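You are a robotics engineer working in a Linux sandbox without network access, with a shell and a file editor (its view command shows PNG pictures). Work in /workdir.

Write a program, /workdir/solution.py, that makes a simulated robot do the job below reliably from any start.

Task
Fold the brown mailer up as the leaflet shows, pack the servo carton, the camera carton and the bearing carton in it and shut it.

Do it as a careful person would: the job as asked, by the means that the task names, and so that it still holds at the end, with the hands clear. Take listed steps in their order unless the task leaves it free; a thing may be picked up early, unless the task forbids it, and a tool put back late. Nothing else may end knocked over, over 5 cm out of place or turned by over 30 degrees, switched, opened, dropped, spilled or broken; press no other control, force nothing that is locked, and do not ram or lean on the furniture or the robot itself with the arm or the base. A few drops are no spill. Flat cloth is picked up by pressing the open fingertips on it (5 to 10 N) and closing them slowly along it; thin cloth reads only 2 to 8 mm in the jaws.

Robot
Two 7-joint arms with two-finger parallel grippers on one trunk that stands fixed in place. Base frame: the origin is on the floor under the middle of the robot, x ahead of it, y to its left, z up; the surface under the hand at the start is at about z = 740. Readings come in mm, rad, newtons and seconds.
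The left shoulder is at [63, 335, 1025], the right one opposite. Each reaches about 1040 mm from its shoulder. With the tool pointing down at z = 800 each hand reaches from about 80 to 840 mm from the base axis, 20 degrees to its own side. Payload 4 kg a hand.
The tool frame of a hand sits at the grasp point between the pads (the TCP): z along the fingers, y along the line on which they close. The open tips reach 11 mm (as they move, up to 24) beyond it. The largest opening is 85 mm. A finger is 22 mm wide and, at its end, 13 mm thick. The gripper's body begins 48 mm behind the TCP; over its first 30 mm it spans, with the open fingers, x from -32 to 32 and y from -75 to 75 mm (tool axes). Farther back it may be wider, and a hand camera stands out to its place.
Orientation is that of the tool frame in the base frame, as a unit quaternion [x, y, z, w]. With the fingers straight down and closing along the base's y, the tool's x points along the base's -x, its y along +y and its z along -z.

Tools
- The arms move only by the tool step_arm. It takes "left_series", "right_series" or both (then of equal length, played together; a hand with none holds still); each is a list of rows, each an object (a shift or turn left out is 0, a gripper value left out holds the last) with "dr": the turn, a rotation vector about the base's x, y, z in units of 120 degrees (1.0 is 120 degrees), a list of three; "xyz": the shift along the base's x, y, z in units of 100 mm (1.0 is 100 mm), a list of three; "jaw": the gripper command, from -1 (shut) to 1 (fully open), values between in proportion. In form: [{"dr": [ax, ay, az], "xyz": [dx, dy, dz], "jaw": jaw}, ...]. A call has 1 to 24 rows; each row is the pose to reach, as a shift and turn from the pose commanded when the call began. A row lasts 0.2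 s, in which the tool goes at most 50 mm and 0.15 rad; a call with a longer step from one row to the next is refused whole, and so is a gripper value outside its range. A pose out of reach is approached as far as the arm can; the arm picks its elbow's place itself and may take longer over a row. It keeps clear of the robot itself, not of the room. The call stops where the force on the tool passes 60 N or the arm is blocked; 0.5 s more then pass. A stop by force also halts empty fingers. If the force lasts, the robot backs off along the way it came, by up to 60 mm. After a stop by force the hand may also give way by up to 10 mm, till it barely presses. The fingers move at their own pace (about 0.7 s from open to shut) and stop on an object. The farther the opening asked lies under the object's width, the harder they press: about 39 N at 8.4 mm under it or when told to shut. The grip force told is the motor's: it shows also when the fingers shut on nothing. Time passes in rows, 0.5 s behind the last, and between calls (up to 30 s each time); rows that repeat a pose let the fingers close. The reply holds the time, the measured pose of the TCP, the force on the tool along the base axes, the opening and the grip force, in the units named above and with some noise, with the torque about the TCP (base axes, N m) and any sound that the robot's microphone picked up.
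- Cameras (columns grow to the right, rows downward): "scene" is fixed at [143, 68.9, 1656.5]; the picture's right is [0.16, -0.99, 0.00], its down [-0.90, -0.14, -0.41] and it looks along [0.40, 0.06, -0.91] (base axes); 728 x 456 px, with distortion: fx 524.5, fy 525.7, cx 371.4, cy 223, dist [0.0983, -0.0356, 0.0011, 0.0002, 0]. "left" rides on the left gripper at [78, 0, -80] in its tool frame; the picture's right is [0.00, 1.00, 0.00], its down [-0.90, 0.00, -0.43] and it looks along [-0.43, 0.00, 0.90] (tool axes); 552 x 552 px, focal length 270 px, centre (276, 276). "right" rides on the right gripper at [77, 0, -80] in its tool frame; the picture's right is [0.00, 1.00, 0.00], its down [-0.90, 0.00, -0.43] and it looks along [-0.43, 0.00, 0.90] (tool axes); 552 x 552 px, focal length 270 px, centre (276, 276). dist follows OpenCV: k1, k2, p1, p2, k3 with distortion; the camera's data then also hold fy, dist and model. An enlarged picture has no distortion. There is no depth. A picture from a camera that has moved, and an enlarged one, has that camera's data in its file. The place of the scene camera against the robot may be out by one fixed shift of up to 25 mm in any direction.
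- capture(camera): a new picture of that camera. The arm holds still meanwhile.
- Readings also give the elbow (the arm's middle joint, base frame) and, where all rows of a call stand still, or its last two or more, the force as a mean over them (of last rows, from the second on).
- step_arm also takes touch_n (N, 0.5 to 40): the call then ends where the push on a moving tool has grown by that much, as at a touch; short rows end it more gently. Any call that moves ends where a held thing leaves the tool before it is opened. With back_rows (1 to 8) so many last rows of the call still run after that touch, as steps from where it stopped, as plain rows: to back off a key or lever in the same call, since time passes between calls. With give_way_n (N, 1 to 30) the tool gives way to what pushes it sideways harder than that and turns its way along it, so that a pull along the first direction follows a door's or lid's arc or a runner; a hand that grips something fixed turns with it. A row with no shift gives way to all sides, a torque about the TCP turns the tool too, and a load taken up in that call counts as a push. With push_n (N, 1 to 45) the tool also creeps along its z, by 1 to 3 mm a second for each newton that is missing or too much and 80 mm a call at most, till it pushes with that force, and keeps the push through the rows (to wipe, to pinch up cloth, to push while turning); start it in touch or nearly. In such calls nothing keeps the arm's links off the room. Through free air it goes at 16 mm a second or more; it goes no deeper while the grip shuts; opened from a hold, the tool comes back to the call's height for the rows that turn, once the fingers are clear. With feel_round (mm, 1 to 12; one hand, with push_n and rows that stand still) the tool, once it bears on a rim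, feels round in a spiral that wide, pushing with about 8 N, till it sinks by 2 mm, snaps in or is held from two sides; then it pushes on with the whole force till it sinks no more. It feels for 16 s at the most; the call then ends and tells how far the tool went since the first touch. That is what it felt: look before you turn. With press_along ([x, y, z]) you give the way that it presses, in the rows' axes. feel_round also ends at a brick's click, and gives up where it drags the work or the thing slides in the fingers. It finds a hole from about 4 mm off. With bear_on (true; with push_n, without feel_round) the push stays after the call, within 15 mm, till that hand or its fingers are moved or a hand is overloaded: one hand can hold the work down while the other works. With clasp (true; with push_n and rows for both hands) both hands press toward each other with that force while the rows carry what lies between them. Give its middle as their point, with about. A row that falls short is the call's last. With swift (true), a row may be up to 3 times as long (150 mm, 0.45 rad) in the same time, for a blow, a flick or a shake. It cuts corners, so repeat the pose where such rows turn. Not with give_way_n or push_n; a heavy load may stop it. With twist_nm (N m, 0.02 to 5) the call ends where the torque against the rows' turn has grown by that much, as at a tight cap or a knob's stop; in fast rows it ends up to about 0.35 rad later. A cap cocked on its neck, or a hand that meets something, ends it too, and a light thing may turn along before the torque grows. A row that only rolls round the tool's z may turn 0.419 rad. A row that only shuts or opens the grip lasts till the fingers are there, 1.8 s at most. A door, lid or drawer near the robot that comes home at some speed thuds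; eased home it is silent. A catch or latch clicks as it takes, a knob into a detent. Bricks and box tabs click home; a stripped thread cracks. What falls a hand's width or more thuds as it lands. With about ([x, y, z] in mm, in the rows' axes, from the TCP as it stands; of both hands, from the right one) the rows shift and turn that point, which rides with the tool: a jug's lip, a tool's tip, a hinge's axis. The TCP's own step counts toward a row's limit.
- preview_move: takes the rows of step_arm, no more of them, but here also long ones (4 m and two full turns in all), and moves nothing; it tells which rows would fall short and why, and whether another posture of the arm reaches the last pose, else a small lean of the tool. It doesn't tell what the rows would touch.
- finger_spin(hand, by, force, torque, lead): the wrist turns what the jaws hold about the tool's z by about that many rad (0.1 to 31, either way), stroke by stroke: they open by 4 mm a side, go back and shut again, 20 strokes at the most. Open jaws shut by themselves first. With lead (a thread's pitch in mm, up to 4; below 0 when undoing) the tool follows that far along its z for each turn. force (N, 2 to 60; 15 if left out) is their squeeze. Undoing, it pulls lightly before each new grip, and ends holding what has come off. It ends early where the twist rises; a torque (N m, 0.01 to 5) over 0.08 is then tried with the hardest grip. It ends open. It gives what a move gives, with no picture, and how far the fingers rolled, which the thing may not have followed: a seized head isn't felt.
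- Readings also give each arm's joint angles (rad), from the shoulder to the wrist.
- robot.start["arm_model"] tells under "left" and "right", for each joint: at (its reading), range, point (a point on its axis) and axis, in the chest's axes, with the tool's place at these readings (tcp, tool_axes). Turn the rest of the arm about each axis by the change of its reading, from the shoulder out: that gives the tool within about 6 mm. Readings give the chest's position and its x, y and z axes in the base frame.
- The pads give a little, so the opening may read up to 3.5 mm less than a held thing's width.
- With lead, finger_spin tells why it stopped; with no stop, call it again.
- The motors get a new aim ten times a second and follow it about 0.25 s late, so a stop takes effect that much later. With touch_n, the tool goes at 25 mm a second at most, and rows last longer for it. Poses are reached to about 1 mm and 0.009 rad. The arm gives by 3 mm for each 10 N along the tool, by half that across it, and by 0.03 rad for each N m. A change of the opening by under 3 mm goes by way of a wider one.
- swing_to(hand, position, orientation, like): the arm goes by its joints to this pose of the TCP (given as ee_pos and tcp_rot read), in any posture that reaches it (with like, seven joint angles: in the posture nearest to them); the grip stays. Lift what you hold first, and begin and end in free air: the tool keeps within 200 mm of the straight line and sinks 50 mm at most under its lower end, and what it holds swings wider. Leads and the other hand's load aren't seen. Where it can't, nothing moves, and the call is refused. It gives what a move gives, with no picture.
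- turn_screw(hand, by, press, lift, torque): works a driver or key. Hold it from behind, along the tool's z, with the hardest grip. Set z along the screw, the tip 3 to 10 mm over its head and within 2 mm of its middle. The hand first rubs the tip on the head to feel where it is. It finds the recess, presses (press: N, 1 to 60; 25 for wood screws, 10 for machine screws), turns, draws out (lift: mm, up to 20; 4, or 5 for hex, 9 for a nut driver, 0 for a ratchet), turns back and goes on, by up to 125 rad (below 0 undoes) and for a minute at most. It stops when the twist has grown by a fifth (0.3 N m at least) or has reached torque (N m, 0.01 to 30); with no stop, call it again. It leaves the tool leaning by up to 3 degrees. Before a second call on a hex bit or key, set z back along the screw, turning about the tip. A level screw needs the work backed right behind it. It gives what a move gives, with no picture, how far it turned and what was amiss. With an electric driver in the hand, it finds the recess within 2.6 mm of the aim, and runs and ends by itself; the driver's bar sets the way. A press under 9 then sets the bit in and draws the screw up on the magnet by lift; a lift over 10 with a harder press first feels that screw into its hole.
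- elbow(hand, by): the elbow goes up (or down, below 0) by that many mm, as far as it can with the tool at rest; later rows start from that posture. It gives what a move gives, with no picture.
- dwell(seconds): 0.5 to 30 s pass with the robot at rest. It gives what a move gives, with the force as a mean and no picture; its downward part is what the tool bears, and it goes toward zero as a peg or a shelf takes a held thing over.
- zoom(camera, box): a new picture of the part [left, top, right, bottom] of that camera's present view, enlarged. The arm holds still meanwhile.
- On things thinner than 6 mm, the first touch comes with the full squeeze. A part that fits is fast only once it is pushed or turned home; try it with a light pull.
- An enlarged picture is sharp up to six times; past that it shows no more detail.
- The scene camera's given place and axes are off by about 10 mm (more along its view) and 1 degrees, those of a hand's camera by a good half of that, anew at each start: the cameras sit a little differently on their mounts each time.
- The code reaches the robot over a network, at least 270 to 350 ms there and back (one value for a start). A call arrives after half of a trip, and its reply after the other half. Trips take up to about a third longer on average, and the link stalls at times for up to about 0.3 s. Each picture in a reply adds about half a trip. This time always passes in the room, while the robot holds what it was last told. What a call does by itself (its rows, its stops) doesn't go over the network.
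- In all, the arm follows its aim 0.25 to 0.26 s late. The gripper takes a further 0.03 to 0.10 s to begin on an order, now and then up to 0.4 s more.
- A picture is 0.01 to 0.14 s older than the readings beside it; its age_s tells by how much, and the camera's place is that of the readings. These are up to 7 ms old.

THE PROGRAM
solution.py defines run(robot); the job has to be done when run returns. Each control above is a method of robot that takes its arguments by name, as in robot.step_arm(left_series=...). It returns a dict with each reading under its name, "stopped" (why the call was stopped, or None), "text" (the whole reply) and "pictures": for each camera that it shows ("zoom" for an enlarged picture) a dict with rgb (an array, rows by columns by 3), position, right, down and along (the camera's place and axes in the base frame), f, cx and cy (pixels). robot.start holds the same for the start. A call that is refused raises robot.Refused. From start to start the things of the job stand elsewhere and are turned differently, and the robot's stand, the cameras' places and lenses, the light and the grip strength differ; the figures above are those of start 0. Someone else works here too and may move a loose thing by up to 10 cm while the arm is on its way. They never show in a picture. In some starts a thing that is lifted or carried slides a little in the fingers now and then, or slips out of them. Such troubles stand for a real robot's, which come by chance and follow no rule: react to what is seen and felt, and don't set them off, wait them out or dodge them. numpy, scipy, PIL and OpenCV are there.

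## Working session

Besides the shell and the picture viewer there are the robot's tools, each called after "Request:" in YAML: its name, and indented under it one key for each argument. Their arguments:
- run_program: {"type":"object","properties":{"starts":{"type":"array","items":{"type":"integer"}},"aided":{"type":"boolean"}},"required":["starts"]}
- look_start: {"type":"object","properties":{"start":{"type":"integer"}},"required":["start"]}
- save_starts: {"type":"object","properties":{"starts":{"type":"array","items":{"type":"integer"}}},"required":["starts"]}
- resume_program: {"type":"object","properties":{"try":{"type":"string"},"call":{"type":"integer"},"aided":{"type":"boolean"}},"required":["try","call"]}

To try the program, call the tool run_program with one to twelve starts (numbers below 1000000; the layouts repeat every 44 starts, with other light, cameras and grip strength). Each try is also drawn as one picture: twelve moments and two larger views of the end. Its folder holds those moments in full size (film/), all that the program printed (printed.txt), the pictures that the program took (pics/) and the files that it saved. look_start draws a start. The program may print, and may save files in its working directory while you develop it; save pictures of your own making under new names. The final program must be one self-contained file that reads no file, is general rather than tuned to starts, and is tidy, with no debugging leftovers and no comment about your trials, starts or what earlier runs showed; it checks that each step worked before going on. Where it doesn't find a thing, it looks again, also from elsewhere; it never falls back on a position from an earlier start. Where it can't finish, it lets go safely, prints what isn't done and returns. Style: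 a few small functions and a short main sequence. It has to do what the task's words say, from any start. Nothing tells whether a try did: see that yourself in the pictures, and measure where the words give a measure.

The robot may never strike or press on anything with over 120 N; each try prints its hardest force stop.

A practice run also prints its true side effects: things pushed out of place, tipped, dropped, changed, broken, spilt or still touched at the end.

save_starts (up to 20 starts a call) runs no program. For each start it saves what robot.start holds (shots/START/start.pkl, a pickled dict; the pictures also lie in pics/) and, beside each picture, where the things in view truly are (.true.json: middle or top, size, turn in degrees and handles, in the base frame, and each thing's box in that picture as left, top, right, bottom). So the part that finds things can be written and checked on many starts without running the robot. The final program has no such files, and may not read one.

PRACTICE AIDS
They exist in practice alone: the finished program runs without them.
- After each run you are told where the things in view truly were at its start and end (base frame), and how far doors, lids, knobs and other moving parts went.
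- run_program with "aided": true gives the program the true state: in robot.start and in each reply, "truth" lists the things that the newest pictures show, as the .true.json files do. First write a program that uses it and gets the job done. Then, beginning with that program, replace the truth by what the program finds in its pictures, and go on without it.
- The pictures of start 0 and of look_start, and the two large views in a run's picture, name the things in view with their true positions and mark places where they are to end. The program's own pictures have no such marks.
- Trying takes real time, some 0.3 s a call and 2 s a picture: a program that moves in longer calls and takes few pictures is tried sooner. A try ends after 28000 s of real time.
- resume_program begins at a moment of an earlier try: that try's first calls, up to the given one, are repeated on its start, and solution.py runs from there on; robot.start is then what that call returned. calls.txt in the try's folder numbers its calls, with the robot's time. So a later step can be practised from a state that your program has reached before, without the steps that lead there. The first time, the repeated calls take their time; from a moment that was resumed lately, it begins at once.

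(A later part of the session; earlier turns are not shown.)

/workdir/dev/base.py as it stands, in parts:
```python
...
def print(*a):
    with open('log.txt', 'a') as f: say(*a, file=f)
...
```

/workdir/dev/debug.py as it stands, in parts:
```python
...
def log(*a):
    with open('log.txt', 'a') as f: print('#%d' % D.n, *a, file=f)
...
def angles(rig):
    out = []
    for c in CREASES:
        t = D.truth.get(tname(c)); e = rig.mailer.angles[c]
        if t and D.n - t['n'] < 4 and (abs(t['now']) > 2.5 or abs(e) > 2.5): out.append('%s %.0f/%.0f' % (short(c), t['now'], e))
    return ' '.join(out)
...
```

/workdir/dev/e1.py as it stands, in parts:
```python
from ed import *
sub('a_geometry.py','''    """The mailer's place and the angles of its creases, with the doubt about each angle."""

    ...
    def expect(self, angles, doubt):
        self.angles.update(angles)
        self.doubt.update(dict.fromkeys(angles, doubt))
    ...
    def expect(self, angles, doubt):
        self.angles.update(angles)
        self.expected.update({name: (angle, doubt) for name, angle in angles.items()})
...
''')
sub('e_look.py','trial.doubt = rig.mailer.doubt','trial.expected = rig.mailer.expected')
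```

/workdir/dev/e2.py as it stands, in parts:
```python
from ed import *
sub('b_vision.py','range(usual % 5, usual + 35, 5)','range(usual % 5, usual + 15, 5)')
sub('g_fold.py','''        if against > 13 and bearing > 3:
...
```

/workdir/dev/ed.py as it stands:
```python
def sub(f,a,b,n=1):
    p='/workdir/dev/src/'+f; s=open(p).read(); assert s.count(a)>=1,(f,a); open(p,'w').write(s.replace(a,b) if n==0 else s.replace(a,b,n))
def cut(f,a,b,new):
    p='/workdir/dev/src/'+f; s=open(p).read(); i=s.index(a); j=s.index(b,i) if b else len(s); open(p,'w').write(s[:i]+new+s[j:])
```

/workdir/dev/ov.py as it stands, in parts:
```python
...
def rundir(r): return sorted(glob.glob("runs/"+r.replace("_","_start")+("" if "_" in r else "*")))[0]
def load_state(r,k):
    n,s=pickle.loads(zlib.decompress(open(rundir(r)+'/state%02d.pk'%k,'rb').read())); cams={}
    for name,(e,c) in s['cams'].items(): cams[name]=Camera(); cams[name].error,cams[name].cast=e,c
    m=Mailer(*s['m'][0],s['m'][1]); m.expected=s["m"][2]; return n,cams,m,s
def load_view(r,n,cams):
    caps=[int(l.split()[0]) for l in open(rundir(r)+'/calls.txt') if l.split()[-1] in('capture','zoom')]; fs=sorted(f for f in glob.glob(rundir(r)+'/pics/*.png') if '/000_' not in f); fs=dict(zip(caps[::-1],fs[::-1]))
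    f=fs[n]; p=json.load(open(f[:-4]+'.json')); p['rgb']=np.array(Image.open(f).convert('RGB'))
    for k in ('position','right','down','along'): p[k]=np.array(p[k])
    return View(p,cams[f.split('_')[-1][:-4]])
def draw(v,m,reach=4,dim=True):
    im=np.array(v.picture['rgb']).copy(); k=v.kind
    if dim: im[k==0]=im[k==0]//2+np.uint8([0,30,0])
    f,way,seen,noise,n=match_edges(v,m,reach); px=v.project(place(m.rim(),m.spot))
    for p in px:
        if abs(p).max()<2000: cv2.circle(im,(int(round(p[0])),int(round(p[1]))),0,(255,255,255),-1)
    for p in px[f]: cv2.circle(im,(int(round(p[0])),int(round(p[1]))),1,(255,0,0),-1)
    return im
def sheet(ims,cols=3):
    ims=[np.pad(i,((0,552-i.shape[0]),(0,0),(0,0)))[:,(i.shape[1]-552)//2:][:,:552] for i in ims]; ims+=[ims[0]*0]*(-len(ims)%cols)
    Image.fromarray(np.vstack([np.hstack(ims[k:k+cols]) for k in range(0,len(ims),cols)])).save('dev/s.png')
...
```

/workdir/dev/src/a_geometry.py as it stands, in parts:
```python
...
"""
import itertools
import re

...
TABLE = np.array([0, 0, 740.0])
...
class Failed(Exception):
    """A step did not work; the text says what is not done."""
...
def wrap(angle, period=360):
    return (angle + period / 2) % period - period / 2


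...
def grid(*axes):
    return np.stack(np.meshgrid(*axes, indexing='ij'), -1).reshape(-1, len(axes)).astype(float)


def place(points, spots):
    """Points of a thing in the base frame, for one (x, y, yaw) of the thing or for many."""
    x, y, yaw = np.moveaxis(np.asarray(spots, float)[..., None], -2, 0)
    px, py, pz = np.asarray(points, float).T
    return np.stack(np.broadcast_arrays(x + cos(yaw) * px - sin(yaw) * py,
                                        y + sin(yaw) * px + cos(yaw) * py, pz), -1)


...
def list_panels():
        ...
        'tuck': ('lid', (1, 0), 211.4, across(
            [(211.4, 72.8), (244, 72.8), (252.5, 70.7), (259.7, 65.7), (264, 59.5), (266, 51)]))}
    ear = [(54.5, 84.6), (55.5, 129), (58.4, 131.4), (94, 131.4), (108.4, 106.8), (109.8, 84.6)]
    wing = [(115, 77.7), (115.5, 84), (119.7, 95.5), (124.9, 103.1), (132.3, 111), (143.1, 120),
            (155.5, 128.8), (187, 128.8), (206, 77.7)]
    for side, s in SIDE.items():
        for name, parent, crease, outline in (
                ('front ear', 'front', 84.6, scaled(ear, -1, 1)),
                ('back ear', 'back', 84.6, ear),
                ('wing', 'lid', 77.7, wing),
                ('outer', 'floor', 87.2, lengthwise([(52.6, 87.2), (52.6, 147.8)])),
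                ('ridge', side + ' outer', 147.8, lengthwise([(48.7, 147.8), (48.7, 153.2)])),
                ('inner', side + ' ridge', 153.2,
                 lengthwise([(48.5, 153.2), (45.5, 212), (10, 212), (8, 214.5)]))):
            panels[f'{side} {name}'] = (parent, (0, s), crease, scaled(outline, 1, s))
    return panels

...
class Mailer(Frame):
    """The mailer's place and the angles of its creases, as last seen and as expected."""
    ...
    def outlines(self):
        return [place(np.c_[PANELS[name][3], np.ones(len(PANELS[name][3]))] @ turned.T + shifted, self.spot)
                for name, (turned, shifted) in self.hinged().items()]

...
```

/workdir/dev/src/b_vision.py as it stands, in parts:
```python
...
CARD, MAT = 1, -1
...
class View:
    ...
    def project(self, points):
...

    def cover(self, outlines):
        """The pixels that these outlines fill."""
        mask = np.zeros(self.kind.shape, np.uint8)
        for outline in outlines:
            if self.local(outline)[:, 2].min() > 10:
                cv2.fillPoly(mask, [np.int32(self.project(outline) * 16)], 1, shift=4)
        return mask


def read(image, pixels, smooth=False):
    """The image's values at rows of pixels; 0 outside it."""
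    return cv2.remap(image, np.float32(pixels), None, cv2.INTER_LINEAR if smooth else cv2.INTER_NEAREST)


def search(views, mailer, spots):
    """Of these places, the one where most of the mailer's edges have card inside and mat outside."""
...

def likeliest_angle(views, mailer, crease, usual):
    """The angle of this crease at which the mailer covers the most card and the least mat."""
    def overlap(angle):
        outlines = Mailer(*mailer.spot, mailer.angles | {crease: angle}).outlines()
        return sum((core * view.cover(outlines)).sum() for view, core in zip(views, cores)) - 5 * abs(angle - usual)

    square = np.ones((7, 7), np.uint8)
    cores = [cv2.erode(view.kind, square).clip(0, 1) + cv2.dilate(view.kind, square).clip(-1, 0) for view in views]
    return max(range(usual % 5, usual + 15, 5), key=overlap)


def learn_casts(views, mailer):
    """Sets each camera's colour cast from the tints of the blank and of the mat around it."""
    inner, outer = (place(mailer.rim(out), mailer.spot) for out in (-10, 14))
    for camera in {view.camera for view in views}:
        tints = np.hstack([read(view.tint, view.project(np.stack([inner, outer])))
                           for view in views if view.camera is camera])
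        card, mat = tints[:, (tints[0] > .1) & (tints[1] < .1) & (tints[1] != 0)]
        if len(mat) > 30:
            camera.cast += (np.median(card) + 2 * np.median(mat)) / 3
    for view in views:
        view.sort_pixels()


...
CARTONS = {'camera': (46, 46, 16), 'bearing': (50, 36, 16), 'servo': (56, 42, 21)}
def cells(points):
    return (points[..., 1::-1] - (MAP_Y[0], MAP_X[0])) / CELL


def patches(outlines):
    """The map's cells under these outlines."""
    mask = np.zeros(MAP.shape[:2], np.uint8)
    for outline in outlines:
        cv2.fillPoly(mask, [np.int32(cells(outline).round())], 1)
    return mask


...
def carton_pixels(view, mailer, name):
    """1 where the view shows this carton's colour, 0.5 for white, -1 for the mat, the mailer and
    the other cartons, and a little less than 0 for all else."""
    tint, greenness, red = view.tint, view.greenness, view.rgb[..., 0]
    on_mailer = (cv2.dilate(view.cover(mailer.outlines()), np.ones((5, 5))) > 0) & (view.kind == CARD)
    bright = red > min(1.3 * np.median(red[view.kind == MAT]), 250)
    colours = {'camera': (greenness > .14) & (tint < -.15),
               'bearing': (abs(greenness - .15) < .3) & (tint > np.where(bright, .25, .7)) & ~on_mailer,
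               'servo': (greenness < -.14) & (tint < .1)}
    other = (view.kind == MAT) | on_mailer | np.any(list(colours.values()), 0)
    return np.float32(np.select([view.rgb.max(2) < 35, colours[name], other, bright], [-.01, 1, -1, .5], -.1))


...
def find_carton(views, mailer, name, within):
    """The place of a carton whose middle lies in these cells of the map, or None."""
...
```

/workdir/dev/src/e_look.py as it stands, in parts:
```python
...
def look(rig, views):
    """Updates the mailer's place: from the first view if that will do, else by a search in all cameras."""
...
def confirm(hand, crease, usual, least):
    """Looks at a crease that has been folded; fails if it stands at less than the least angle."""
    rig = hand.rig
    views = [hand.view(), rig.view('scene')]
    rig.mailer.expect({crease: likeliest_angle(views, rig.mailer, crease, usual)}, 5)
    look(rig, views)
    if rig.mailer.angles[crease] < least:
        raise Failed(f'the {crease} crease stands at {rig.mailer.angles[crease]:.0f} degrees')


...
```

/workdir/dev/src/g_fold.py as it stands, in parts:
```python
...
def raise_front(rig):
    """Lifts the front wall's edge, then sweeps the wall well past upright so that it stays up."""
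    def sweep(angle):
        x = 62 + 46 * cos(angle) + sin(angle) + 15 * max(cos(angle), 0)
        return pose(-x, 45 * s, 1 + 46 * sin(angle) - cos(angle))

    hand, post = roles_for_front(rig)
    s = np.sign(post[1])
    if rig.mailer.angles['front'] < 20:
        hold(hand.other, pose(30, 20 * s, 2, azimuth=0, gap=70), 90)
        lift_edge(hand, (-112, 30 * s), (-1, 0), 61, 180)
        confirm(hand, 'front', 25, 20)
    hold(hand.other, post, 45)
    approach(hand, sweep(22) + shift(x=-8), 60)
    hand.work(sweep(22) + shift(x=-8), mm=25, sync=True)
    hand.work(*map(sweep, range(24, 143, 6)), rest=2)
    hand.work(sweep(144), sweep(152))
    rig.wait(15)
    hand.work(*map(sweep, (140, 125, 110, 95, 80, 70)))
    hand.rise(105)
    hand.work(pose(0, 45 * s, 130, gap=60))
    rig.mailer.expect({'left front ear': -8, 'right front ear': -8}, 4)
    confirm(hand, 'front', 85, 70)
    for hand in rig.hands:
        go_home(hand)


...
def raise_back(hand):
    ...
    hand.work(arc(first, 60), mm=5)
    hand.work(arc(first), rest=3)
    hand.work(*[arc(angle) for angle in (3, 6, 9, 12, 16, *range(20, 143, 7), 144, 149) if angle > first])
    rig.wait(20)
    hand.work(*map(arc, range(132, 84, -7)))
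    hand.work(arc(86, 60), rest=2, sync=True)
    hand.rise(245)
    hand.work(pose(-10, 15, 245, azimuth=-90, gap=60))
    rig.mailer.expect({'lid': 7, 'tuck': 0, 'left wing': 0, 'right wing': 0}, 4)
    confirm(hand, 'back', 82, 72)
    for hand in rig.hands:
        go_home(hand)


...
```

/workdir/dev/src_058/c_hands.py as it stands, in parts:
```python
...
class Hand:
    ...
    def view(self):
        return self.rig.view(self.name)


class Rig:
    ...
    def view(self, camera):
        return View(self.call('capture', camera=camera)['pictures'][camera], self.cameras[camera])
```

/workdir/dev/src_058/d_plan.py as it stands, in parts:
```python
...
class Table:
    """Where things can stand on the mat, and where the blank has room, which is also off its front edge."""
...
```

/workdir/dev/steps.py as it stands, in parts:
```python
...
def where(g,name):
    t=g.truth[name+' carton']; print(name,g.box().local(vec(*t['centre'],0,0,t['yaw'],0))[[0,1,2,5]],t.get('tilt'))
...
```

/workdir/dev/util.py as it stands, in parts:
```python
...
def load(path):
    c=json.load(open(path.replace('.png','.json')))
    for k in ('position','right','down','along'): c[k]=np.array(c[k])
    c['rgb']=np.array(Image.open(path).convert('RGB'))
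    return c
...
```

```bash
cd /workdir; cat > dev/o4.py <<'EOF'
exec(open('dev/ov.py').read().split("if __name__")[0])
def case(r,k,n,crease,usual,spot=None,more={}):
    _,cams,m,s=load_state(r,k)
    l=[l for l in open(rundir(r)+'/log.txt') if l.startswith('#%d '%n) and ' fit ' in l][-1]; a,b=[np.array([float(v) for v in x.split()]) for x in re.findall(r'\[([^\]]*)\]',l)[:2]]
    m.spot=a-b; m.expect(more,1.5); return [load_view(r,n-1,cams),load_view(r,n,cams)],m,s
CASES=[('059_22',24,560,'lid',92,None,{'front':90,'back':88,'tuck':88}),('059_11',22,508,'tuck',52),('059_35',22,543,'tuck',52),('059_29',8,194,'left front ear',88),('059_43',23,599,'right wing',92)]
if __name__=='__main__':
  ims=[]
  for c in CASES:
    vs,m,s=case(*c); sq=np.ones((7,7),np.uint8); print(c[:4])
    for v in vs:
        core=cv2.erode(v.kind,sq).clip(0,1)+cv2.dilate(v.kind,sq).clip(-1,0)
        o=np.array([(core*v.cover(Mailer(*m.spot,m.angles|{c[3]:a}).outlines())).sum() for a in range(c[4]%10,c[4]+21,10)]); print((o-o.max()).astype(int))
    m.angles[c[3]]=c[4]; ims+=[draw(v,m) for v in vs[:1+(c is CASES[0])]]
  sheet(ims)
EOF
python3 dev/o4.py
```

```text
('059_22', 24, 560, 'lid')
[-2794  -675     0 -1243 -3568 -6008 -7375 -8928 -9179 -8464 -8464 -8464]
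[-1328  -534   -17    -1     0     0     0     0     0     0     0     0]
('059_11', 22, 508, 'tuck')
[-8653 -5741 -2120  -538  -475  -206     0   -49]
[-654 -402  -99   -2   -1   -1    0    0]
('059_35', 22, 543, 'tuck')
[-7882 -5949 -3218  -384  -331  -308  -127     0]
[-603 -418 -147   -2    0    0    0    0]
('059_29', 8, 194, 'left front ear')
[0 0 0 0 0 0 0 0 0 0 0]
[0 0 0 0 0 0 0 0 0 0 0]
('059_43', 23, 599, 'right wing')
[-1021 -1269 -1475 -1694 -1877 -1765  -829  -756  -622   -96   -27     0]
[-369 -325 -287 -212 -158  -46  -15    0    0    0    0    0]
```

View /workdir/dev/s.png

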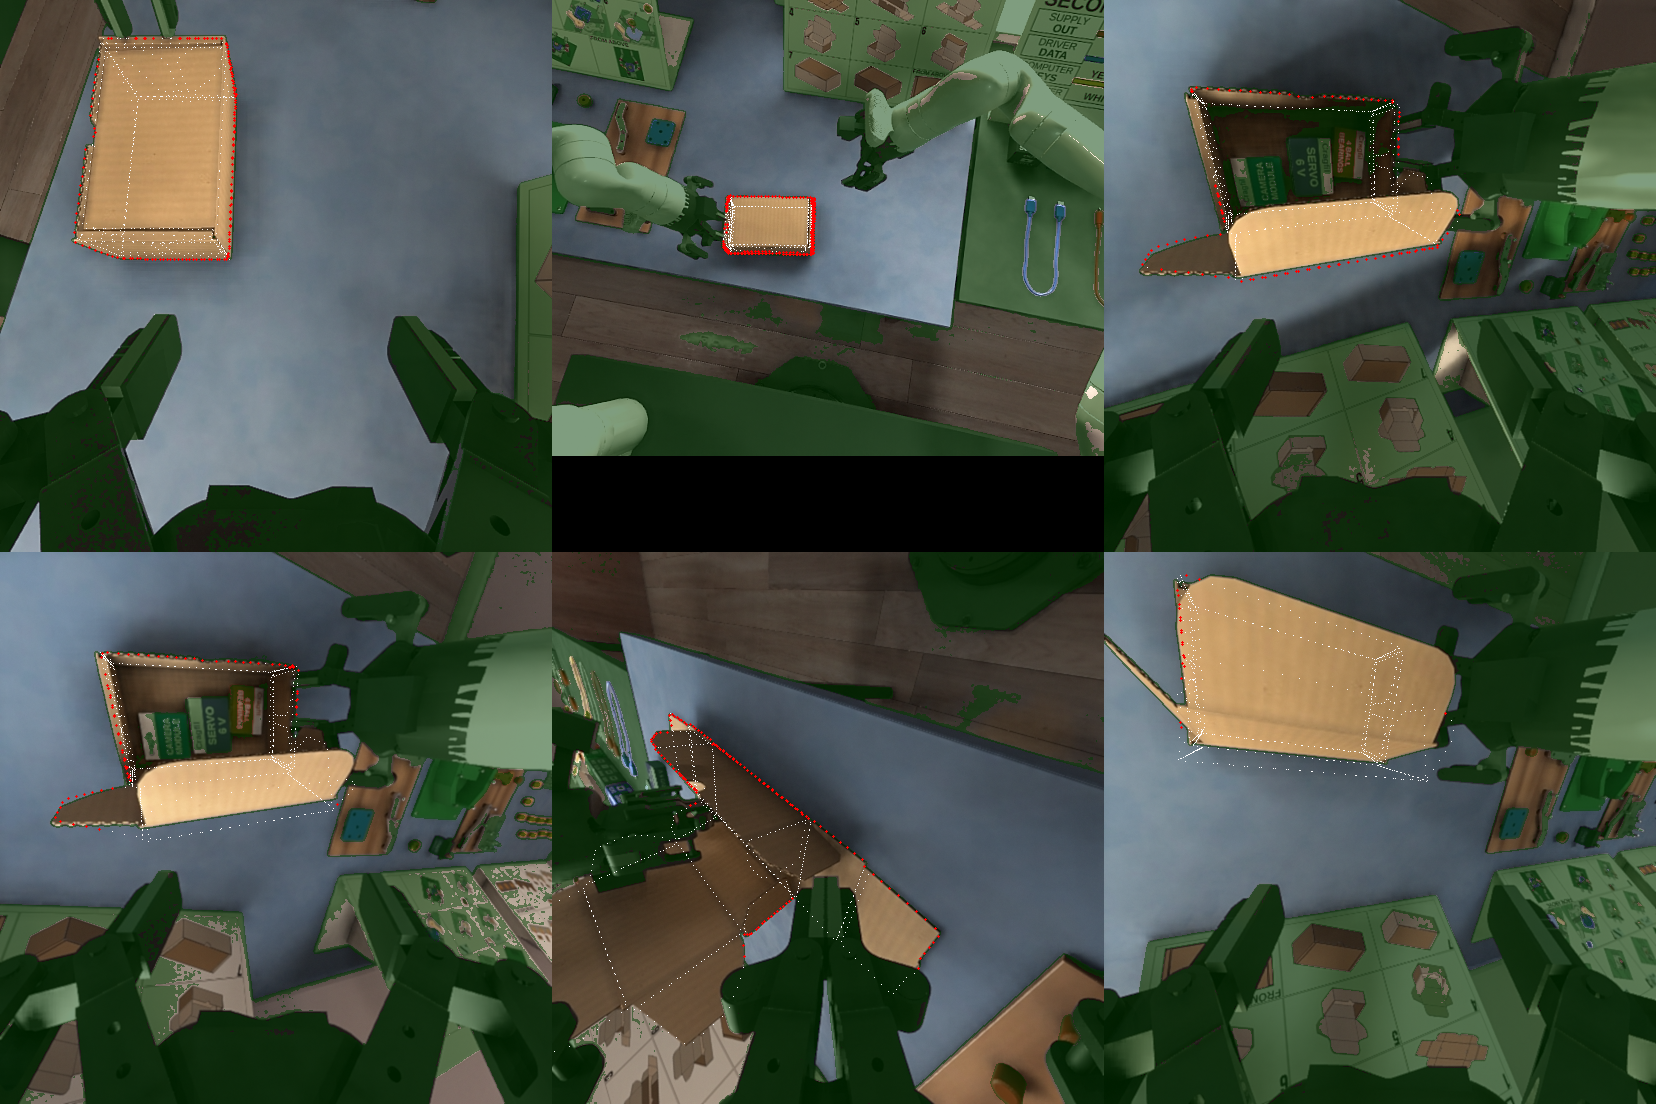

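```bash
cd /workdir; dev/J 059_start43 154 172; python3 - <<'EOF'
import pickle,numpy as np,glob
np.set_printoptions(precision=2,suppress=True,linewidth=200)
def tr(r):
    f=open('runs/%s/trace.pk'%r,'rb'); out={}
    while True:
        try: t=pickle.load(f); out[t[0]]=t
        except EOFError: return out
T=tr('059_start43')
for n in range(163,170):
    if n in T:
        _,tool,kw,r=T[n]; print(n,tool,{k:(len(v) if 'series' in k else v) for k,v in kw.items()},r['right_ee_pos'],r['right_wrist_force'],r.get('right_mean force'),r['stopped'])
EOF
grep -h "STOP" runs/05[3-9]*/log.txt | cut -c1-200
```

```text
#155 | [18 288 281] F[-1 0 0] | [3 -11 90] F[0 0 1] 
#157 | [13 288 281] F[0 0 0] | [6 -10 9] F[0 0 1] 
#158 | [13 287 281] F[0 1 1] | [6 -10 3] F[0 0 3] 
#159 | [12 287 281] F[0 0 0] | [6 -8 1] F[-3 -3 19] 
#160 | [284 11 89] F[0 0 0] | [6 -9 1] F[-4 -5 23] 
#162 | [283 10 5] F[0 0 0] | [5 -8 1] F[-3 -4 22] 
#163 | [285 9 0] F[0 0 1] | [5 -8 1] F[-3 -4 23] 
#164 | [285 9 0] F[-1 1 5] | [6 -8 1] F[-3 -4 23] 
#165 | [275 8 0] F[4 0 5] | [6 -8 1] F[-3 -4 23] 
#166 | [274 10 0] F[13 2 4] | [5 -8 1] F[-4 -4 23] 
#167 | [274 10 0] F[15 3 4] | [5 -8 0] F[-4 -4 23] 
#168 | [272 10 0] F[-1 0 1] | [5 -7 3] F[-2 -1 5] 
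#169 | [273 11 0] F[0 0 0] | [6 -6 0] F[-2 -4 18] 
#170 | [244 11 42] F[0 0 0] | [5 -6 0] F[-5 -4 24] 
#171 | [292 11 28] F[0 0 0] | [5 -6 0] F[-4 -5 22] 
163 step_arm {'left_series': 5} [440.6, 183.5, 756.4] [-3.7, -3.6, 22.9] [-3.28, -3.98, 23.48] None
164 step_arm {'left_series': 3} [440.7, 183.5, 756.4] [-3.1, -2.8, 21.9] [-2.57, -3.91, 23.07] None
165 step_arm {'left_series': 7} [440.7, 183.6, 756.4] [-2.9, -4.6, 23.0] [-3.2, -3.64, 23.0] None
166 step_arm {'left_series': 4} [440.4, 183.4, 756.2] [-4.6, -4.4, 23.1] [-3.83, -4.05, 23.31] None
167 step_arm {'left_series': 3} [440.1, 183.4, 756.1] [-3.9, -4.9, 23.8] [-4.12, -4.46, 23.24] None
168 step_arm {'left_series': 21} [439.7, 184.7, 758.4] [-1.9, -0.9, 4.6] None stopped in row 2 (right hand): the force on the tool passed its limit at 60 N (the readings are from after the stop); the commanded pose is now the measured one
169 step_arm {'right_series': 6, 'push_n': 24, 'press_along': [0, 0, -1], 'bear_on': True} [440.2, 185.7, 755.4] [-4.1, -5.8, 23.7] [-2.42, -3.51, 18.35] None
#32 STOP stopped in row 5 (right hand): the force on the tool passed its limit at 60 N (the readings are from (array([-122.,   31.,   -2.]), array([ 1., -1., -1.])) (array([ 31., -18.,   2.]), array([
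#136 STOP stopped in row 4 (right hand): the force on the tool passed its limit at 60 N (the readings are from [-25 182 266] F[0 0 0] [ 4 -9  3] F[-2 -3 11]
#79 STOP stopped in row 4 (left hand): the force on the tool passed its limit at 60 N (the readings are from  [34 20  2] F[ 0  1 27] [-119  -29   -2] F[-10  -4   2]
#108 STOP stopped in row 6 (left hand): the force on the tool passed its limit at 60 N (the readings are from  [32 19  2] F[-5 -3 48] [-121  -29   -1] F[-5 -3  0]
#137 STOP stopped in row 3 (right hand): the force on the tool passed its limit at 60 N (the readings are from [272  14  -1] F[ 0 -1  0] [ 2 -9  2] F[-1 -2  5]
#377 STOP stopped in row 3 (left hand): the force on the tool passed its limit at 60 N (the readings are from  [29 76 39] F[-18  -9  57] [ 4 -7  3] F[ 3  0 24]
#168 STOP stopped in row 2 (right hand): the force on the tool passed its limit at 60 N (the readings are from [272  10   0] F[-1  0  1] [ 5 -7  3] F[-2 -1  5]
#330 STOP stopped in row 4 (left hand): the force on the tool passed its limit at 60 N (the readings are from  [-2 16  4] F[0 0 3] [ -10 -112   90] F[-1  0  0]
```

```bash
cd /workdir; dev/J 059_start35 417 427; echo; dev/J 059_start43 553 585 | head -40
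```

```text
#418 | [-20 220 138] F[0 0 0] | [-15 -23 240] F[0 0 0] 
#419 | swing | [-20 220 138] F[0 0 0] | [-15 -23 239] F[0 1 0] 
#420 | [-20 220 138] F[1 0 1] | [-19 -22 98] F[0 0 0] 
#421 | [-20 220 138] F[0 0 0] | [-22 -23 30] F[0 0 0] 
#422 | [-20 220 138] F[0 0 0] | [-17 17 16] F[0 -2 6] 
#423 | [-20 220 138] F[0 0 0] | [-13 3 103] F[1 -1 0] 
#424 | [-20 220 138] F[0 0 0] | [-13 3 249] F[0 -1 -1] 
#425 | [-20 220 138] F[-1 1 0] | [60 -22 248] F[0 0 0] 

#553 | [62 20 248] F[0 0 0] | [-19 -94 87] F[0 -1 0] 
#554 | [62 20 248] F[-1 0 0] | [-20 -94 140] F[-1 0 0] 
#555 | swing | [62 20 248] F[0 0 0] | [-19 -94 140] F[-1 0 0] 
#556 | [61 20 248] F[0 0 0] | [-21 -219 139] F[0 -1 0] 
#557 | [-21 221 140] F[0 0 0] | [-21 -218 139] F[0 0 0] 
#558 | swing | [-20 221 140] F[-1 1 0] | [-21 -218 139] F[0 -1 0] 
#559 | [-25 220 139] F[0 1 0] | [-21 -218 139] F[1 0 0] 
#560 | [-27 104 99] F[0 0 0] | [-21 -219 139] F[-2 0 0] 
#562 | [-26 93 69] F[0 0 -1] | [-20 -218 139] F[0 0 0] 
#563 | [-14 94 69] F[0 0 0] | [-20 -218 139] F[1 0 0] 
#565 | [-15 92 70] F[0 0 0] | [-22 -218 139] F[0 0 -1] 
#566 | [-16 93 62] F[0 0 0] | [-22 -218 139] F[0 0 0] 
#567 | [-15 92 61] F[-2 1 17] | [-23 -218 140] F[0 0 0] 
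#568 | [-15 92 61] F[-1 0 20] | [-23 -220 249] F[0 0 0] 
#569 | [-15 92 61] F[-2 1 21] | [61 -22 250] F[1 0 1] 
#571 | swing | [-17 92 61] F[-1 1 20] | [60 -22 250] F[0 0 0] 
#572 | [-17 92 61] F[-2 1 20] | [57 -149 241] F[0 0 1] 
#573 | swing | [-17 92 61] F[-1 0 19] | [58 -150 240] F[0 1 0] 
#574 | [-17 92 61] F[-1 1 19] | [57 -150 185] F[1 0 0] 
#575 | [-17 92 61] F[-1 0 20] | [59 -59 188] F[-1 0 0] 
#576 | [-17 92 61] F[-1 0 19] | [60 -60 188] F[0 -1 0] 
#577 | [-16 92 61] F[-1 1 20] | [34 -58 153] F[-2 1 1] 
#578 | [-16 92 61] F[-1 1 19] | [37 -58 177] F[-1 0 0] 
#579 | [-16 92 61] F[-2 0 19] | [37 -58 179] F[0 0 0] 
#580 | [-16 92 61] F[-2 1 20] | [37 -151 178] F[-1 0 0] 
#581 | [-16 92 61] F[0 0 19] | [39 -151 251] F[0 0 0] 
#582 | swing | [-16 92 61] F[-1 1 18] | [38 -150 250] F[0 0 0] 
#583 | [-16 92 61] F[0 0 19] | [60 -19 249] F[0 0 1] 
#584 | swing | [-16 92 61] F[-1 0 19] | [60 -20 250] F[0 0 1] 
```

```bash
cd /workdir; W=200 dev/lg 059 "carton.*'in'" | awk -F'[#]' '/^==/{print} /array\(\[ *-?[0-9]{1,2}\.[0-9]*, +-?[0-9]{1,2}\.[0-9]*, /{print}' | sed -E 's/ +/ /g; s/array//' | cut -c1-130
```

```text
== 059_start11
#379 carton camera [486. 139. 10.5] err [1. 1. 0.5] ('in', ([15.5, -9.1, 10. ]), 0)
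#410 carton bearing [456.5 151. 25.5] err [ 1.5 -5. 14.5] ('in', ([-10.5, 14.3, 10. ]), 0)
#418 carton bearing [452. 186. 160.5] err [ 1. -4. -21.5] ('in', ([-7.9, 48.4, 10. ]), 0)
#426 carton bearing [450. 188.5 15. ] err [ 0. -3.5 12. ] ('in', ([-8.5, 50.6, 10. ]), 0)
#449 carton servo [471.5 151.5 9. ] err [ 0.5 -0.5 -1. ] ('in', ([ 4.5, 7.3, 13. ]), 0)
== 059_start22
#402 carton camera [491.5 139. 9.8] err [ 1.5 2. -0.2] ('in', ([ 17.1, -12.2, 10. ]), 0)
#410 carton camera [497.5 106. 10.5] err [1.5 1. 0.5] ('in', ([ 17.5, -44.7, 10. ]), 0)
#432 carton bearing [462. 161.5 12.8] err [0. 3.5 1.8] ('in', ([-6.8, 13.4, 10. ]), 0)
#440 carton bearing [457.5 201.5 21. ] err [-0.5 11.5 20. ] ('in', ([-5.2, 45.6, 10. ]), 0)
#464 carton servo [475.5 153.5 8.2] err [1.5 2.5 0.2] ('in', ([ 2.8, 4.6, 21. ]), 24)
== 059_start29
== 059_start35
#384 carton camera [485.5 96. 12. ] err [0.5 0. 0. ] ('in', ([ 14.2, -10.2, 10. ]), 0)
#417 carton bearing [454.5 113. 12.8] err [-0.5 -1. -0.2] ('in', ([-11.4, 13.7, 10. ]), 0)
#482 carton servo [472. 111. 12.] err [0. 1. 0.] ('in', ([ 5.9, 3.9, 13. ]), 0)
== 059_start39
#373 carton camera [491. 148.5 11.2] err [ 1. 1.5 -0.8] ('in', ([ 16.2, -10.6, 10. ]), 0)
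#382 carton camera [498.5 113.5 13.5] err [0.5 1.5 0.5] ('in', ([ 16.7, -46.5, 10. ]), 0)
#406 carton bearing [456.5 171. 27.8] err [-2.5 7. 15.8] ('in', ([-10.6, 12.5, 10. ]), 0)
#415 carton bearing [450. 204.5 0.8] err [ -1. 5.5 -10.2] ('in', ([-11.2, 48.4, 10. ]), 0)
#439 carton servo [472.5 158.5 12. ] err [-0.5 1.5 0. ] ('in', ([ 1.6, 2.7, 13. ]), 0)
== 059_start43
#458 carton camera [513.5 191.5 7.5] err [ 1.5 1.5 -0.5] ('in', ([ 16.7, -10.4, 10. ]), 0)
#467 carton camera [519. 158.5 9. ] err [2. 0.5 1. ] ('in', ([ 17.2, -42.8, 10. ]), 0)
#493 carton bearing [482.5 216. 6.8] err [ 1.5 4. -0.2] ('in', ([-10.9, 15.7, 10. ]), 0)
#526 carton servo [499. 204. 7.5] err [ 2. 0. -0.5] ('in', ([ 3.8, 5.5, 13. ]), 0)
```

```bash
cd /workdir; cat > dev/o5.py <<'EOF'
exec(open('dev/ov.py').read().split("if __name__")[0])
def packed(runs):
  for d in sorted(sum([glob.glob('runs/%s*'%r) for r in runs],[])):
    r=os.path.basename(d).replace('_start','_'); k=0; last=None
    for l in open(d+'/log.txt'):
        if 'STEP' in l: k=int(l.split()[2])
        if ' fit ' in l: last=l
        if k>=16 and ' carton ' in l and last.split()[0]==l.split()[0] and 'None' not in l and last.split()[2]=='1':
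            n=int(l.split()[0][1:]); f=lambda s:[np.array([float(v) for v in x.replace(',',' ').split()]) for x in re.findall(r'\[([^\]]*)\]',s)]
            a,b=f(l)[:2]; _,cams,m,s=load_state(r,k+1 if os.path.exists(d+'/state%02d.pk'%(k+1)) else k); m.spot=f(last)[0]
            yield r,n,l.split()[2],load_view(r,n,cams),m,a-b
if __name__=='__main__':
  ims=[]
  for r,n,name,v,m,t in packed(['058','059']):
    if name!='bearing': continue
    c=v.project(place([(0,0,16)],t))[0].astype(int); sl=np.s_[c[1]-45:c[1]+45,c[0]-45:c[0]+45]
    a=np.array(v.picture['rgb'])[sl]; p=carton_pixels(v,m,name)[sl]; rg=np.log(v.rgb[...,0]/v.rgb[...,1])[sl]
    ims.append(np.vstack([np.uint8((a/255)**.6*255),np.uint8((p+1)*127)[...,None].repeat(3,2),np.uint8(rg.clip(0,1.2)*210)[...,None].repeat(3,2)]))
    top=read(np.log(v.rgb[...,0]/v.rgb[...,1]),v.project(place(np.c_[grid(range(-20,21,4),range(-14,15,4)),[16]*88],t))[None]); fl=read(np.log(v.rgb[...,0]/v.rgb[...,1]),v.project(place(np.c_[grid(range(25,46,4),range(10,75,4)),[0]*102],m.spot))[None])
    print(r,n,np.percentile(top,[30,60,90]).round(2)*100,np.percentile(fl,[10,50,95]).round(2)*100,round(v.camera.cast,2))
  ims+=[ims[0]*0]*(-len(ims)%9); im=np.vstack([np.hstack(ims[k:k+9]) for k in range(0,len(ims),9)]); Image.fromarray(im).resize((im.shape[1]*2,im.shape[0]*2)).save('dev/s.png')
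EOF
python3 dev/o5.py
```

```text
058_0 454 [29. 63. 80.] [23. 25. 26.] -0.02
058_0 463 [30. 63. 81.] [24. 25. 27.] -0.02
058_14 450 [32. 60. 81.] [30. 33. 37.] 0.08
058_14 459 [34. 62. 86.] [30. 32. 40.] 0.08
058_23 432 [26. 59. 76.] [19. 21. 36.] -0.05
058_4 442 [34. 69. 87.] [35. 37. 41.] 0.13
059_11 410 [33. 59. 84.] [24. 25. 28.] 0.05
059_11 418 [31. 61. 84.] [24. 26. 27.] 0.05
059_11 426 [34. 63. 87.] [24. 26. 28.] 0.05
059_22 432 [30. 59. 86.] [26. 27. 33.] 0.07
059_22 440 [28. 49. 85.] [26. 27. 37.] 0.07
059_35 417 [24. 53. 77.] [22. 23. 26.] -0.02
059_39 406 [35. 65. 84.] [30. 32. 35.] 0.08
059_39 415 [30. 60. 87.] [29. 32. 38.] 0.08
059_43 493 [27. 59. 82.] [22. 23. 25.] 0.03
059_43 502 [29. 54. 83.] [22. 23. 25.] 0.03
```

View /workdir/dev/s.png

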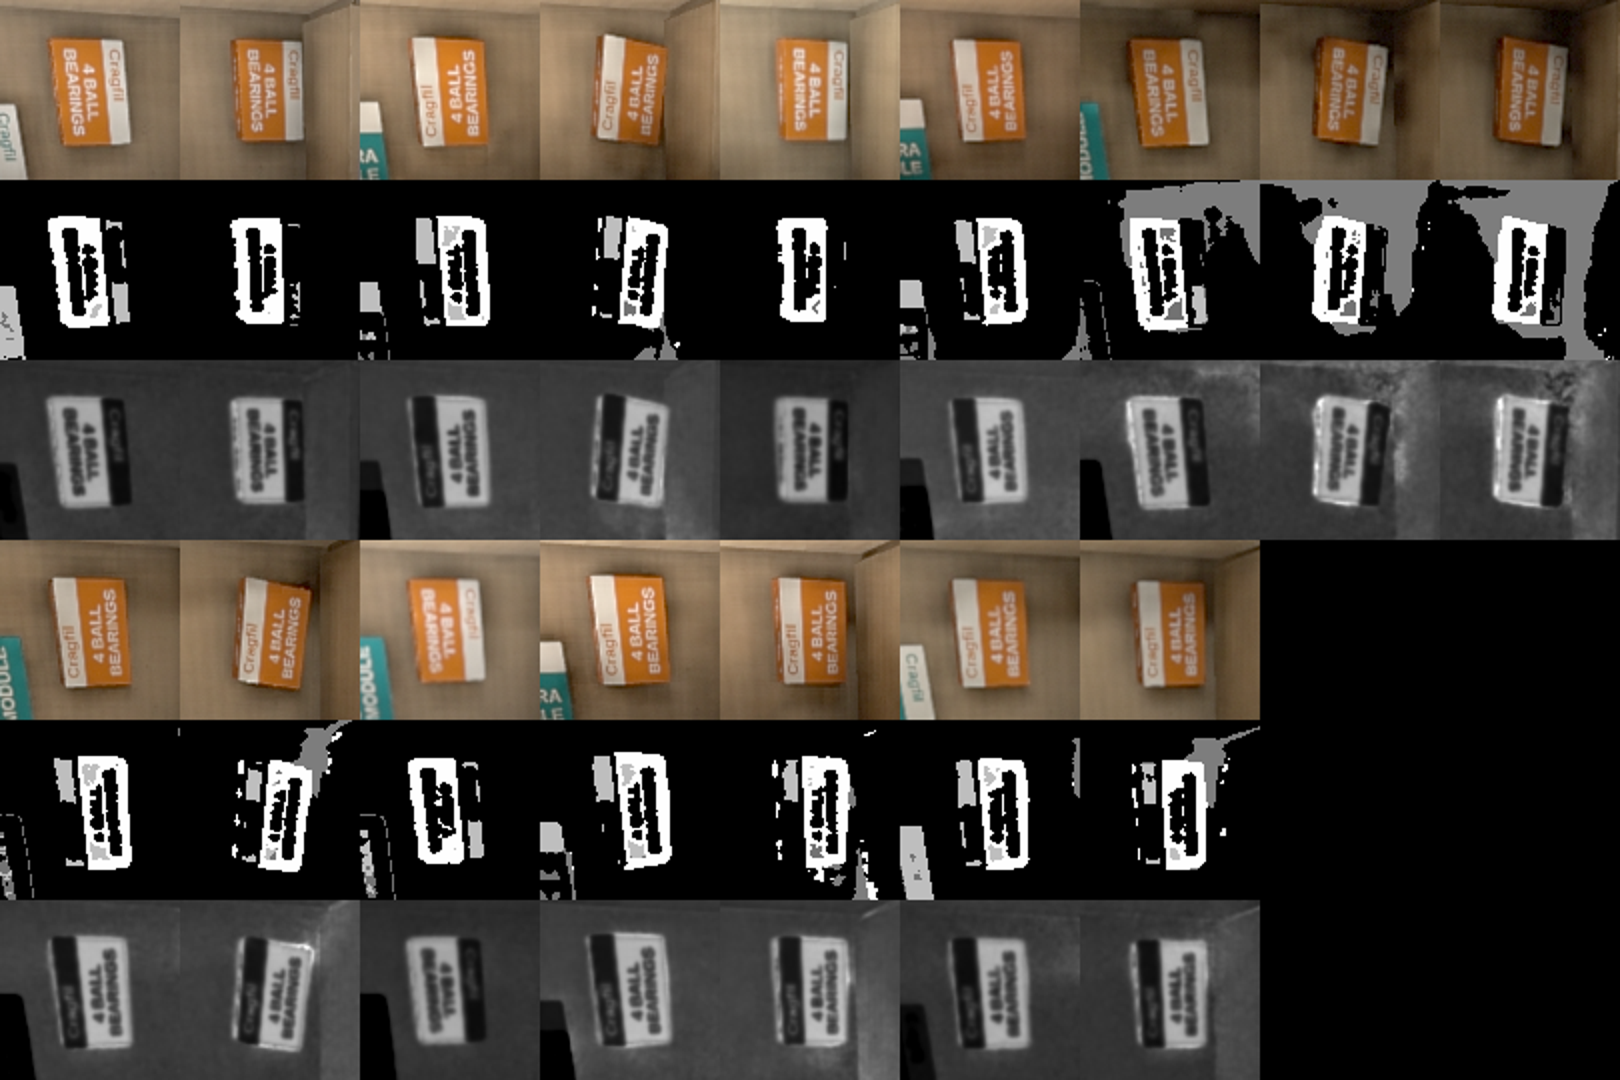

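```bash
cd /workdir; cat > dev/o6.py <<'EOF'
exec(open('dev/o5.py').read().split("if __name__=='__main__':\n  ims")[0])
def mk(d,val):
  def carton_pixels(view, mailer, name):
    tint, greenness, red = view.tint, view.greenness, view.rgb[..., 0]
    on_mailer = (cv2.dilate(view.cover(mailer.outlines()), np.ones((5, 5))) > 0) & (view.kind == CARD)
    bright = red > min(1.3 * np.median(red[view.kind == MAT]), 250)
    floor = np.median(read(tint, view.project(place(grid(range(-40, 41, 5), range(-70, 71, 5), [0]), mailer.spot))[None]))
    colours = {'camera': (greenness > .14) & (tint < -.15),
               'bearing': (abs(greenness - .15) < .3) & (tint > np.where(bright, .25, .7)) & ~on_mailer,
               'servo': (greenness < -.14) & (tint < .1)}
    other = (view.kind == MAT) | on_mailer | np.any(list(colours.values()), 0)
    redness = np.log(red / view.rgb[..., 1])
    return np.float32(np.select([view.rgb.max(2) < 35, colours[name], on_mailer & (abs(tint - floor) > d), other, bright], [-.01, 1, val, -1, .5], -.1))
  return carton_pixels
opts=[(9,0),(.15,-.1),(.15,.3),(.25,-.1),(.25,.3)]; E=[]
for r,n,name,v,m,t in packed(['058','059']):
    floor = patches([place([(-40, -70, 0), (40, -70, 0), (40, 70, 0), (-40, 70, 0)], m.spot)]); out=[]
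    for o in opts:
        carton_pixels=mk(*o); c=find_carton([v],m,name,floor); out.append(np.r_[c.spot[:2]-t[:2],wrap(c.spot[2]-t[2],90 if name=='camera' else 180)] if c else np.full(3,99))
    E.append((name,out))
    if name=='bearing': print(r,n,*out)
for nm in CARTONS: e=abs(np.array([o for k,o in E if k==nm])); print(nm,len(e),*e.max(0),'|',*e.mean(0))
EOF
python3 dev/o6.py | sed -E 's/ +/ /g'
```

```text
058_0 454 [0.5 1. 0.5] [0.5 1. 0.5] [0. 0.5 0.5] [0.5 1. 0.5] [0.5 1. 0.5]
058_0 463 [0. 0.5 2.8] [ 0.5 0.5 -2.5] [ 0. 0.5 -1. ] [ 0.5 0.5 -0.2] [ 0.5 0.5 -0.2]
058_14 450 [0. 3.5 1.8] [0. 3. 0.2] [0. 3. 0.2] [0. 3. 0.2] [0. 3. 0.2]
058_14 459 [0.5 2.5 0.8] [ 0. 6.5 12. ] [ 0.5 11.5 21. ] [0. 2.5 1.5] [0. 2.5 1.5]
058_23 432 [-1. 2.5 1.2] [-0.5 2.5 0.5] [-1. 2.5 0.5] [-1. 2.5 1.2] [-0.5 2.5 0.5]
058_4 442 [-2. 5.5 13.5] [-1.5 2.5 1.5] [-1.5 2.5 1.5] [-1. 2.5 1.5] [-1. 2.5 0. ]
059_11 410 [ 1.5 -5. 14.5] [ 1. -1. 1.] [ 1. -0.5 0.2] [ 1.5 -1. 1. ] [ 1. -0.5 0.2]
059_11 418 [ 1. -4. -21.5] [0. 0.5 1.8] [0. 0.5 2.5] [0. 0.5 1.8] [0. 0.5 1.8]
059_11 426 [ 0. -3.5 12. ] [1. 1. 1.5] [1. 1. 0.] [1. 1. 0.] [1. 1. 0.]
059_22 432 [0. 3.5 1.8] [ 0.5 2.5 -1.2] [ 0.5 2.5 -1.2] [0.5 3.5 0.2] [ 1. 3. -2.8]
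059_22 440 [-0.5 11.5 20. ] [ 2. 3. -0.2] [ 2. 2.5 -0.2] [ 2. 3. -0.2] [2. 2.5 0.5]
059_35 417 [-0.5 -1. -0.2] [-0.5 -0.5 -0.2] [-0.5 -0.5 -0.2] [ 0. -0.5 -0.2] [ 0. -0.5 -0.2]
059_39 406 [-2.5 7. 15.8] [-2. 2.5 0.8] [-2. 2.5 0.8] [-2. 3. 1.5] [-1.5 3. 1.5]
059_39 415 [ -1. 5.5 -10.2] [-0.5 3. -1.2] [-0.5 2.5 -1.2] [-2. 11. 18.2] [-0.5 2.5 -0.5]
059_43 493 [ 1.5 4. -0.2] [ 1.5 3. -1. ] [ 1.5 3. -1. ] [ 2. 3. -2.5] [ 1.5 3. -1. ]
059_43 502 [ 1.5 5.5 -8. ] [1. 2. 0.2] [1.5 2. 1. ] [-1.5 12.5 19. ] [-2. 18. 1.]
camera 17 [2. 2. 1.8] [2. 1.5 1. ] [1.5 2. 1.5] [1.5 1.5 1.2] [1.5 1.5 1.2] | [1. 0.9 0.6] [0.8 0.8 0.4] [0.7 0.7 0.6] [0.7 0.8 0.4] [0.7 0.7 0.4]
bearing 16 [ 2.5 11.5 21.5] [ 2. 6.5 12. ] [ 2. 11.5 21. ] [ 2. 12.5 19. ] [ 2. 18. 2.8] | [0.9 4.1 7.8] [0.8 2.2 1.7] [0.8 2.4 2.1] [1. 3.2 3.1] [0.8 2.9 0.8]
servo 6 [2. 2.5 1. ] [2.5 2.5 5. ] [3.5 2.5 9.5] [2. 2.5 1. ] [2.5 2.5 5. ] | [0.9 1. 0.3] [1.1 0.8 1.1] [1.2 1.2 2. ] [0.9 0.9 0.3] [1.1 0.9 1.1]
```

```bash
cd /workdir/dev; cat > e3.py <<'EOF'
from ed import *
sub('a_geometry.py','import itertools\n','import contextlib\nimport itertools\n')
sub('b_vision.py','''    def cover(self, outlines):''','''    def ground(self):
        """Where the line of sight through each pixel meets the table."""
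        picture, (rows, columns) = self.picture, np.indices(self.kind.shape)
        rays = np.dstack([columns - picture['cx'], rows - picture['cy'], 0 * rows + picture['f']]) @ self.axes
        eye = picture['position'] - TABLE
        return eye - rays * eye[2] / np.minimum(rays[..., 2:], -1)

    def cover(self, outlines):''')
cut('b_vision.py','def likeliest_angle','def learn_casts','''def likeliest_angle(views, mailer, table, crease, usual):
    """The angle of this crease at which the mailer covers the most card and the least mat, on the table."""
    def evidence(view):
        square = np.ones((7, 7), np.uint8)
        on_table = read(table.support, cells(view.ground())) > 15
        return cv2.erode(view.kind, square).clip(0, 1) * on_table + cv2.dilate(view.kind, square).clip(-1, 0)

    def overlap(angle):
        outlines = Mailer(*mailer.spot, mailer.angles | {crease: angle}).outlines()
        return sum((image * view.cover(outlines)).sum() for view, image in zip(views, images)) - 5 * abs(angle - usual)

    images = list(map(evidence, views))
    return max(range(usual % 5, usual + 15, 5), key=overlap)


''')
sub('e_look.py','''    rig.mailer.expect({crease: likeliest_angle(views, rig.mailer, crease, usual)}, 5)
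''','''    rig.mailer.expect({crease: usual}, 5)
    with contextlib.suppress(Failed):
        look(rig, views)
    rig.mailer.expect({crease: likeliest_angle(views, rig.mailer, rig.table, crease, usual)}, 5)
''')
sub('b_vision.py','''    return np.float32(np.select([view.rgb.max(2) < 35, colours[name], other, bright], [-.01, 1, -1, .5], -.1))''',
'''    print_on_mailer = on_mailer & (abs(tint - np.median(np.append(tint[on_mailer], 0))) > .15)
    return np.float32(np.select([view.rgb.max(2) < 35, colours[name], print_on_mailer, other, bright],
                                [-.01, 1, -.1, -1, .5], -.1))''')
EOF
python3 e3.py; cd ..; cat > dev/o6.py <<'EOF'
exec(open('dev/o5.py').read().split("if __name__=='__main__':\n  ims")[0])
E=[]
for r,n,name,v,m,t in packed(sys.argv[1:]):
    floor = patches([place([(-40, -70, 0), (40, -70, 0), (40, 70, 0), (-40, 70, 0)], m.spot)])
    c=find_carton([v],m,name,floor); out=np.r_[c.spot[:2]-t[:2],wrap(c.spot[2]-t[2],90 if name=='camera' else 180)] if c else np.full(3,99)
    E.append((name,out))
    if abs(out).max()>3.4: print(r,n,name,out)
for nm in CARTONS: e=abs(np.array([o for k,o in E if k==nm])); print(nm,len(e),e.max(0),'|',e.mean(0))
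EOF
python3 dev/o6.py 058 059 | sed -E 's/ +/ /g'
cat > dev/o7.py <<'EOF'
exec(open('dev/ov.py').read().split("if __name__")[0]); exec(open('dev/src/e_look.py').read())
class R:
    def view(s,name): raise Failed('more views')
class H:
    def view(s): return s.v
US={'front':85,'tuck':28,'back':82,'ear':88,'inner':25,'outer':42,'wing':92,'lid':92}
for d in sorted(sum([glob.glob('runs/%s*'%r) for r in sys.argv[1:]],[])):
    r=os.path.basename(d).replace('_start','_'); out=[]; seen=set()
    for l in open(d+'/log.txt'):
        n=int(l.split()[0][1:])
        if 'STEP' in l: k=int(l.split()[2])
        if 'FAILED swing' in l: break
        if ' fit ' in l: last=l
        if 'confirm' in l:
            c,est=l.split('confirm ')[1].split(' |')[0].rsplit(' ',1); w=c.split()[-1]; u=US[w]
            if k==2 and (k,c) not in seen: u=25
            if w=='outer' and k>13: u=90
            if w=='tuck' and k>13: u=52
            seen.add((k,c)); _,cams,m,s=load_state(r,k); rig=R(); rig.cameras=cams; rig.mailer=m; rig.table=Table.__new__(Table); vars(rig.table).update(s['table'])
            if last.split()[2]!='1': n-=1
            if k==2 and u==85: m.expect({'left front ear':-8,'right front ear':-8},4)
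            if k==5 and c=='back': m.expect({'lid':7,'tuck':0,'left wing':0,'right wing':0},4)
            if w=='ear': m.expect({c.split()[1]:76},5)
            if k==11: m.expect({'front':86},3)
            if k in(14,15): m.expect({c.replace('outer',a):b for a,b in {'front ear': 90, 'back ear': 90, 'outer': 90, 'ridge': 85, 'inner': 95}.items()}|{'front':86,'back':85},1)
            if k==24: m.expect({'front': 90, 'back': 88, 'tuck': 88}, 1.5)
            h=H(); h.rig=rig; h.v=load_view(r,n-1,cams); sv=load_view(r,n,cams); rig.view=lambda name: sv
            try: confirm(h,c,u,-99); e='%.0f'%m.angles[c]
            except Failed as x: e='X'
            sh=''.join(w[0] for w in c.split()).upper() + ('' if ' ' in c else c[1]); t=re.search(r' %s (-?\d+)/'%sh,l); t=t.group(1) if t else '?'
            if e=='X' or t=='?' or abs(int(t)-int(e))>6 or abs(int(t)-int(est))>6: out.append('%d %s %s: %s->%s'%(k,sh,t,est,e))
    print(r,*out,sep=' | ')
EOF
python3 dev/o7.py 059
```

```text
058_14 450 bearing [-0.5 3.5 0.2]
058_14 459 bearing [-1.5 12. 15. ]
059_11 410 bearing [ 3. -6.5 16.8]
059_11 418 bearing [ 0. -5.5 19.8]
059_11 426 bearing [ 1. -6.5 15.8]
059_39 406 bearing [-2. 3.5 1.5]
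059_39 415 bearing [-2.5 11. 18.2]
059_43 493 bearing [ 1.5 4. -0.2]
059_43 502 bearing [-1.5 12.5 19. ]
059_43 526 servo [ 2.5 0. -5. ]
camera 17 [1.5 1.5 1.2] | [0.8 0.8 0.4]
bearing 16 [ 3. 12.5 19.8] | [1.2 4.8 7. ]
servo 6 [2.5 2.5 5. ] | [0.9 0.8 1.1]
059_11 | 12 RO 43: 43->53 | 13 LO 44: 43->54 | 22 Tu 57: 20->54 | 22 Tu 63: 34->62
059_22 | 12 RO 42: 42->52 | 13 LO 44: 43->54 | 24 Li 92: 23->93 | 24 Li 92: 17->93 | 24 Li 92: 17->93 | 24 Li 92: 18->93
059_29 | 2 Fr 104: 92->91 | 8 LFE 9: 88->88 | 12 RO 43: 43->52 | 13 LO 38: 39->47 | 14 LO 47: 45->X
059_35 | 12 RO 42: 42->53 | 13 LO ?: 44->54 | 22 Tu 58: 21->59 | 22 Tu 63: 34->62 | 23 RW 88: 101->101
059_39 | 12 RO 42: 41->52 | 13 LO 43: 42->52
059_43 | 5 Ba ?: -0->-0 | 12 RO 43: 43->52 | 13 LO 43: 43->53 | 23 RW 46: 99->101
```

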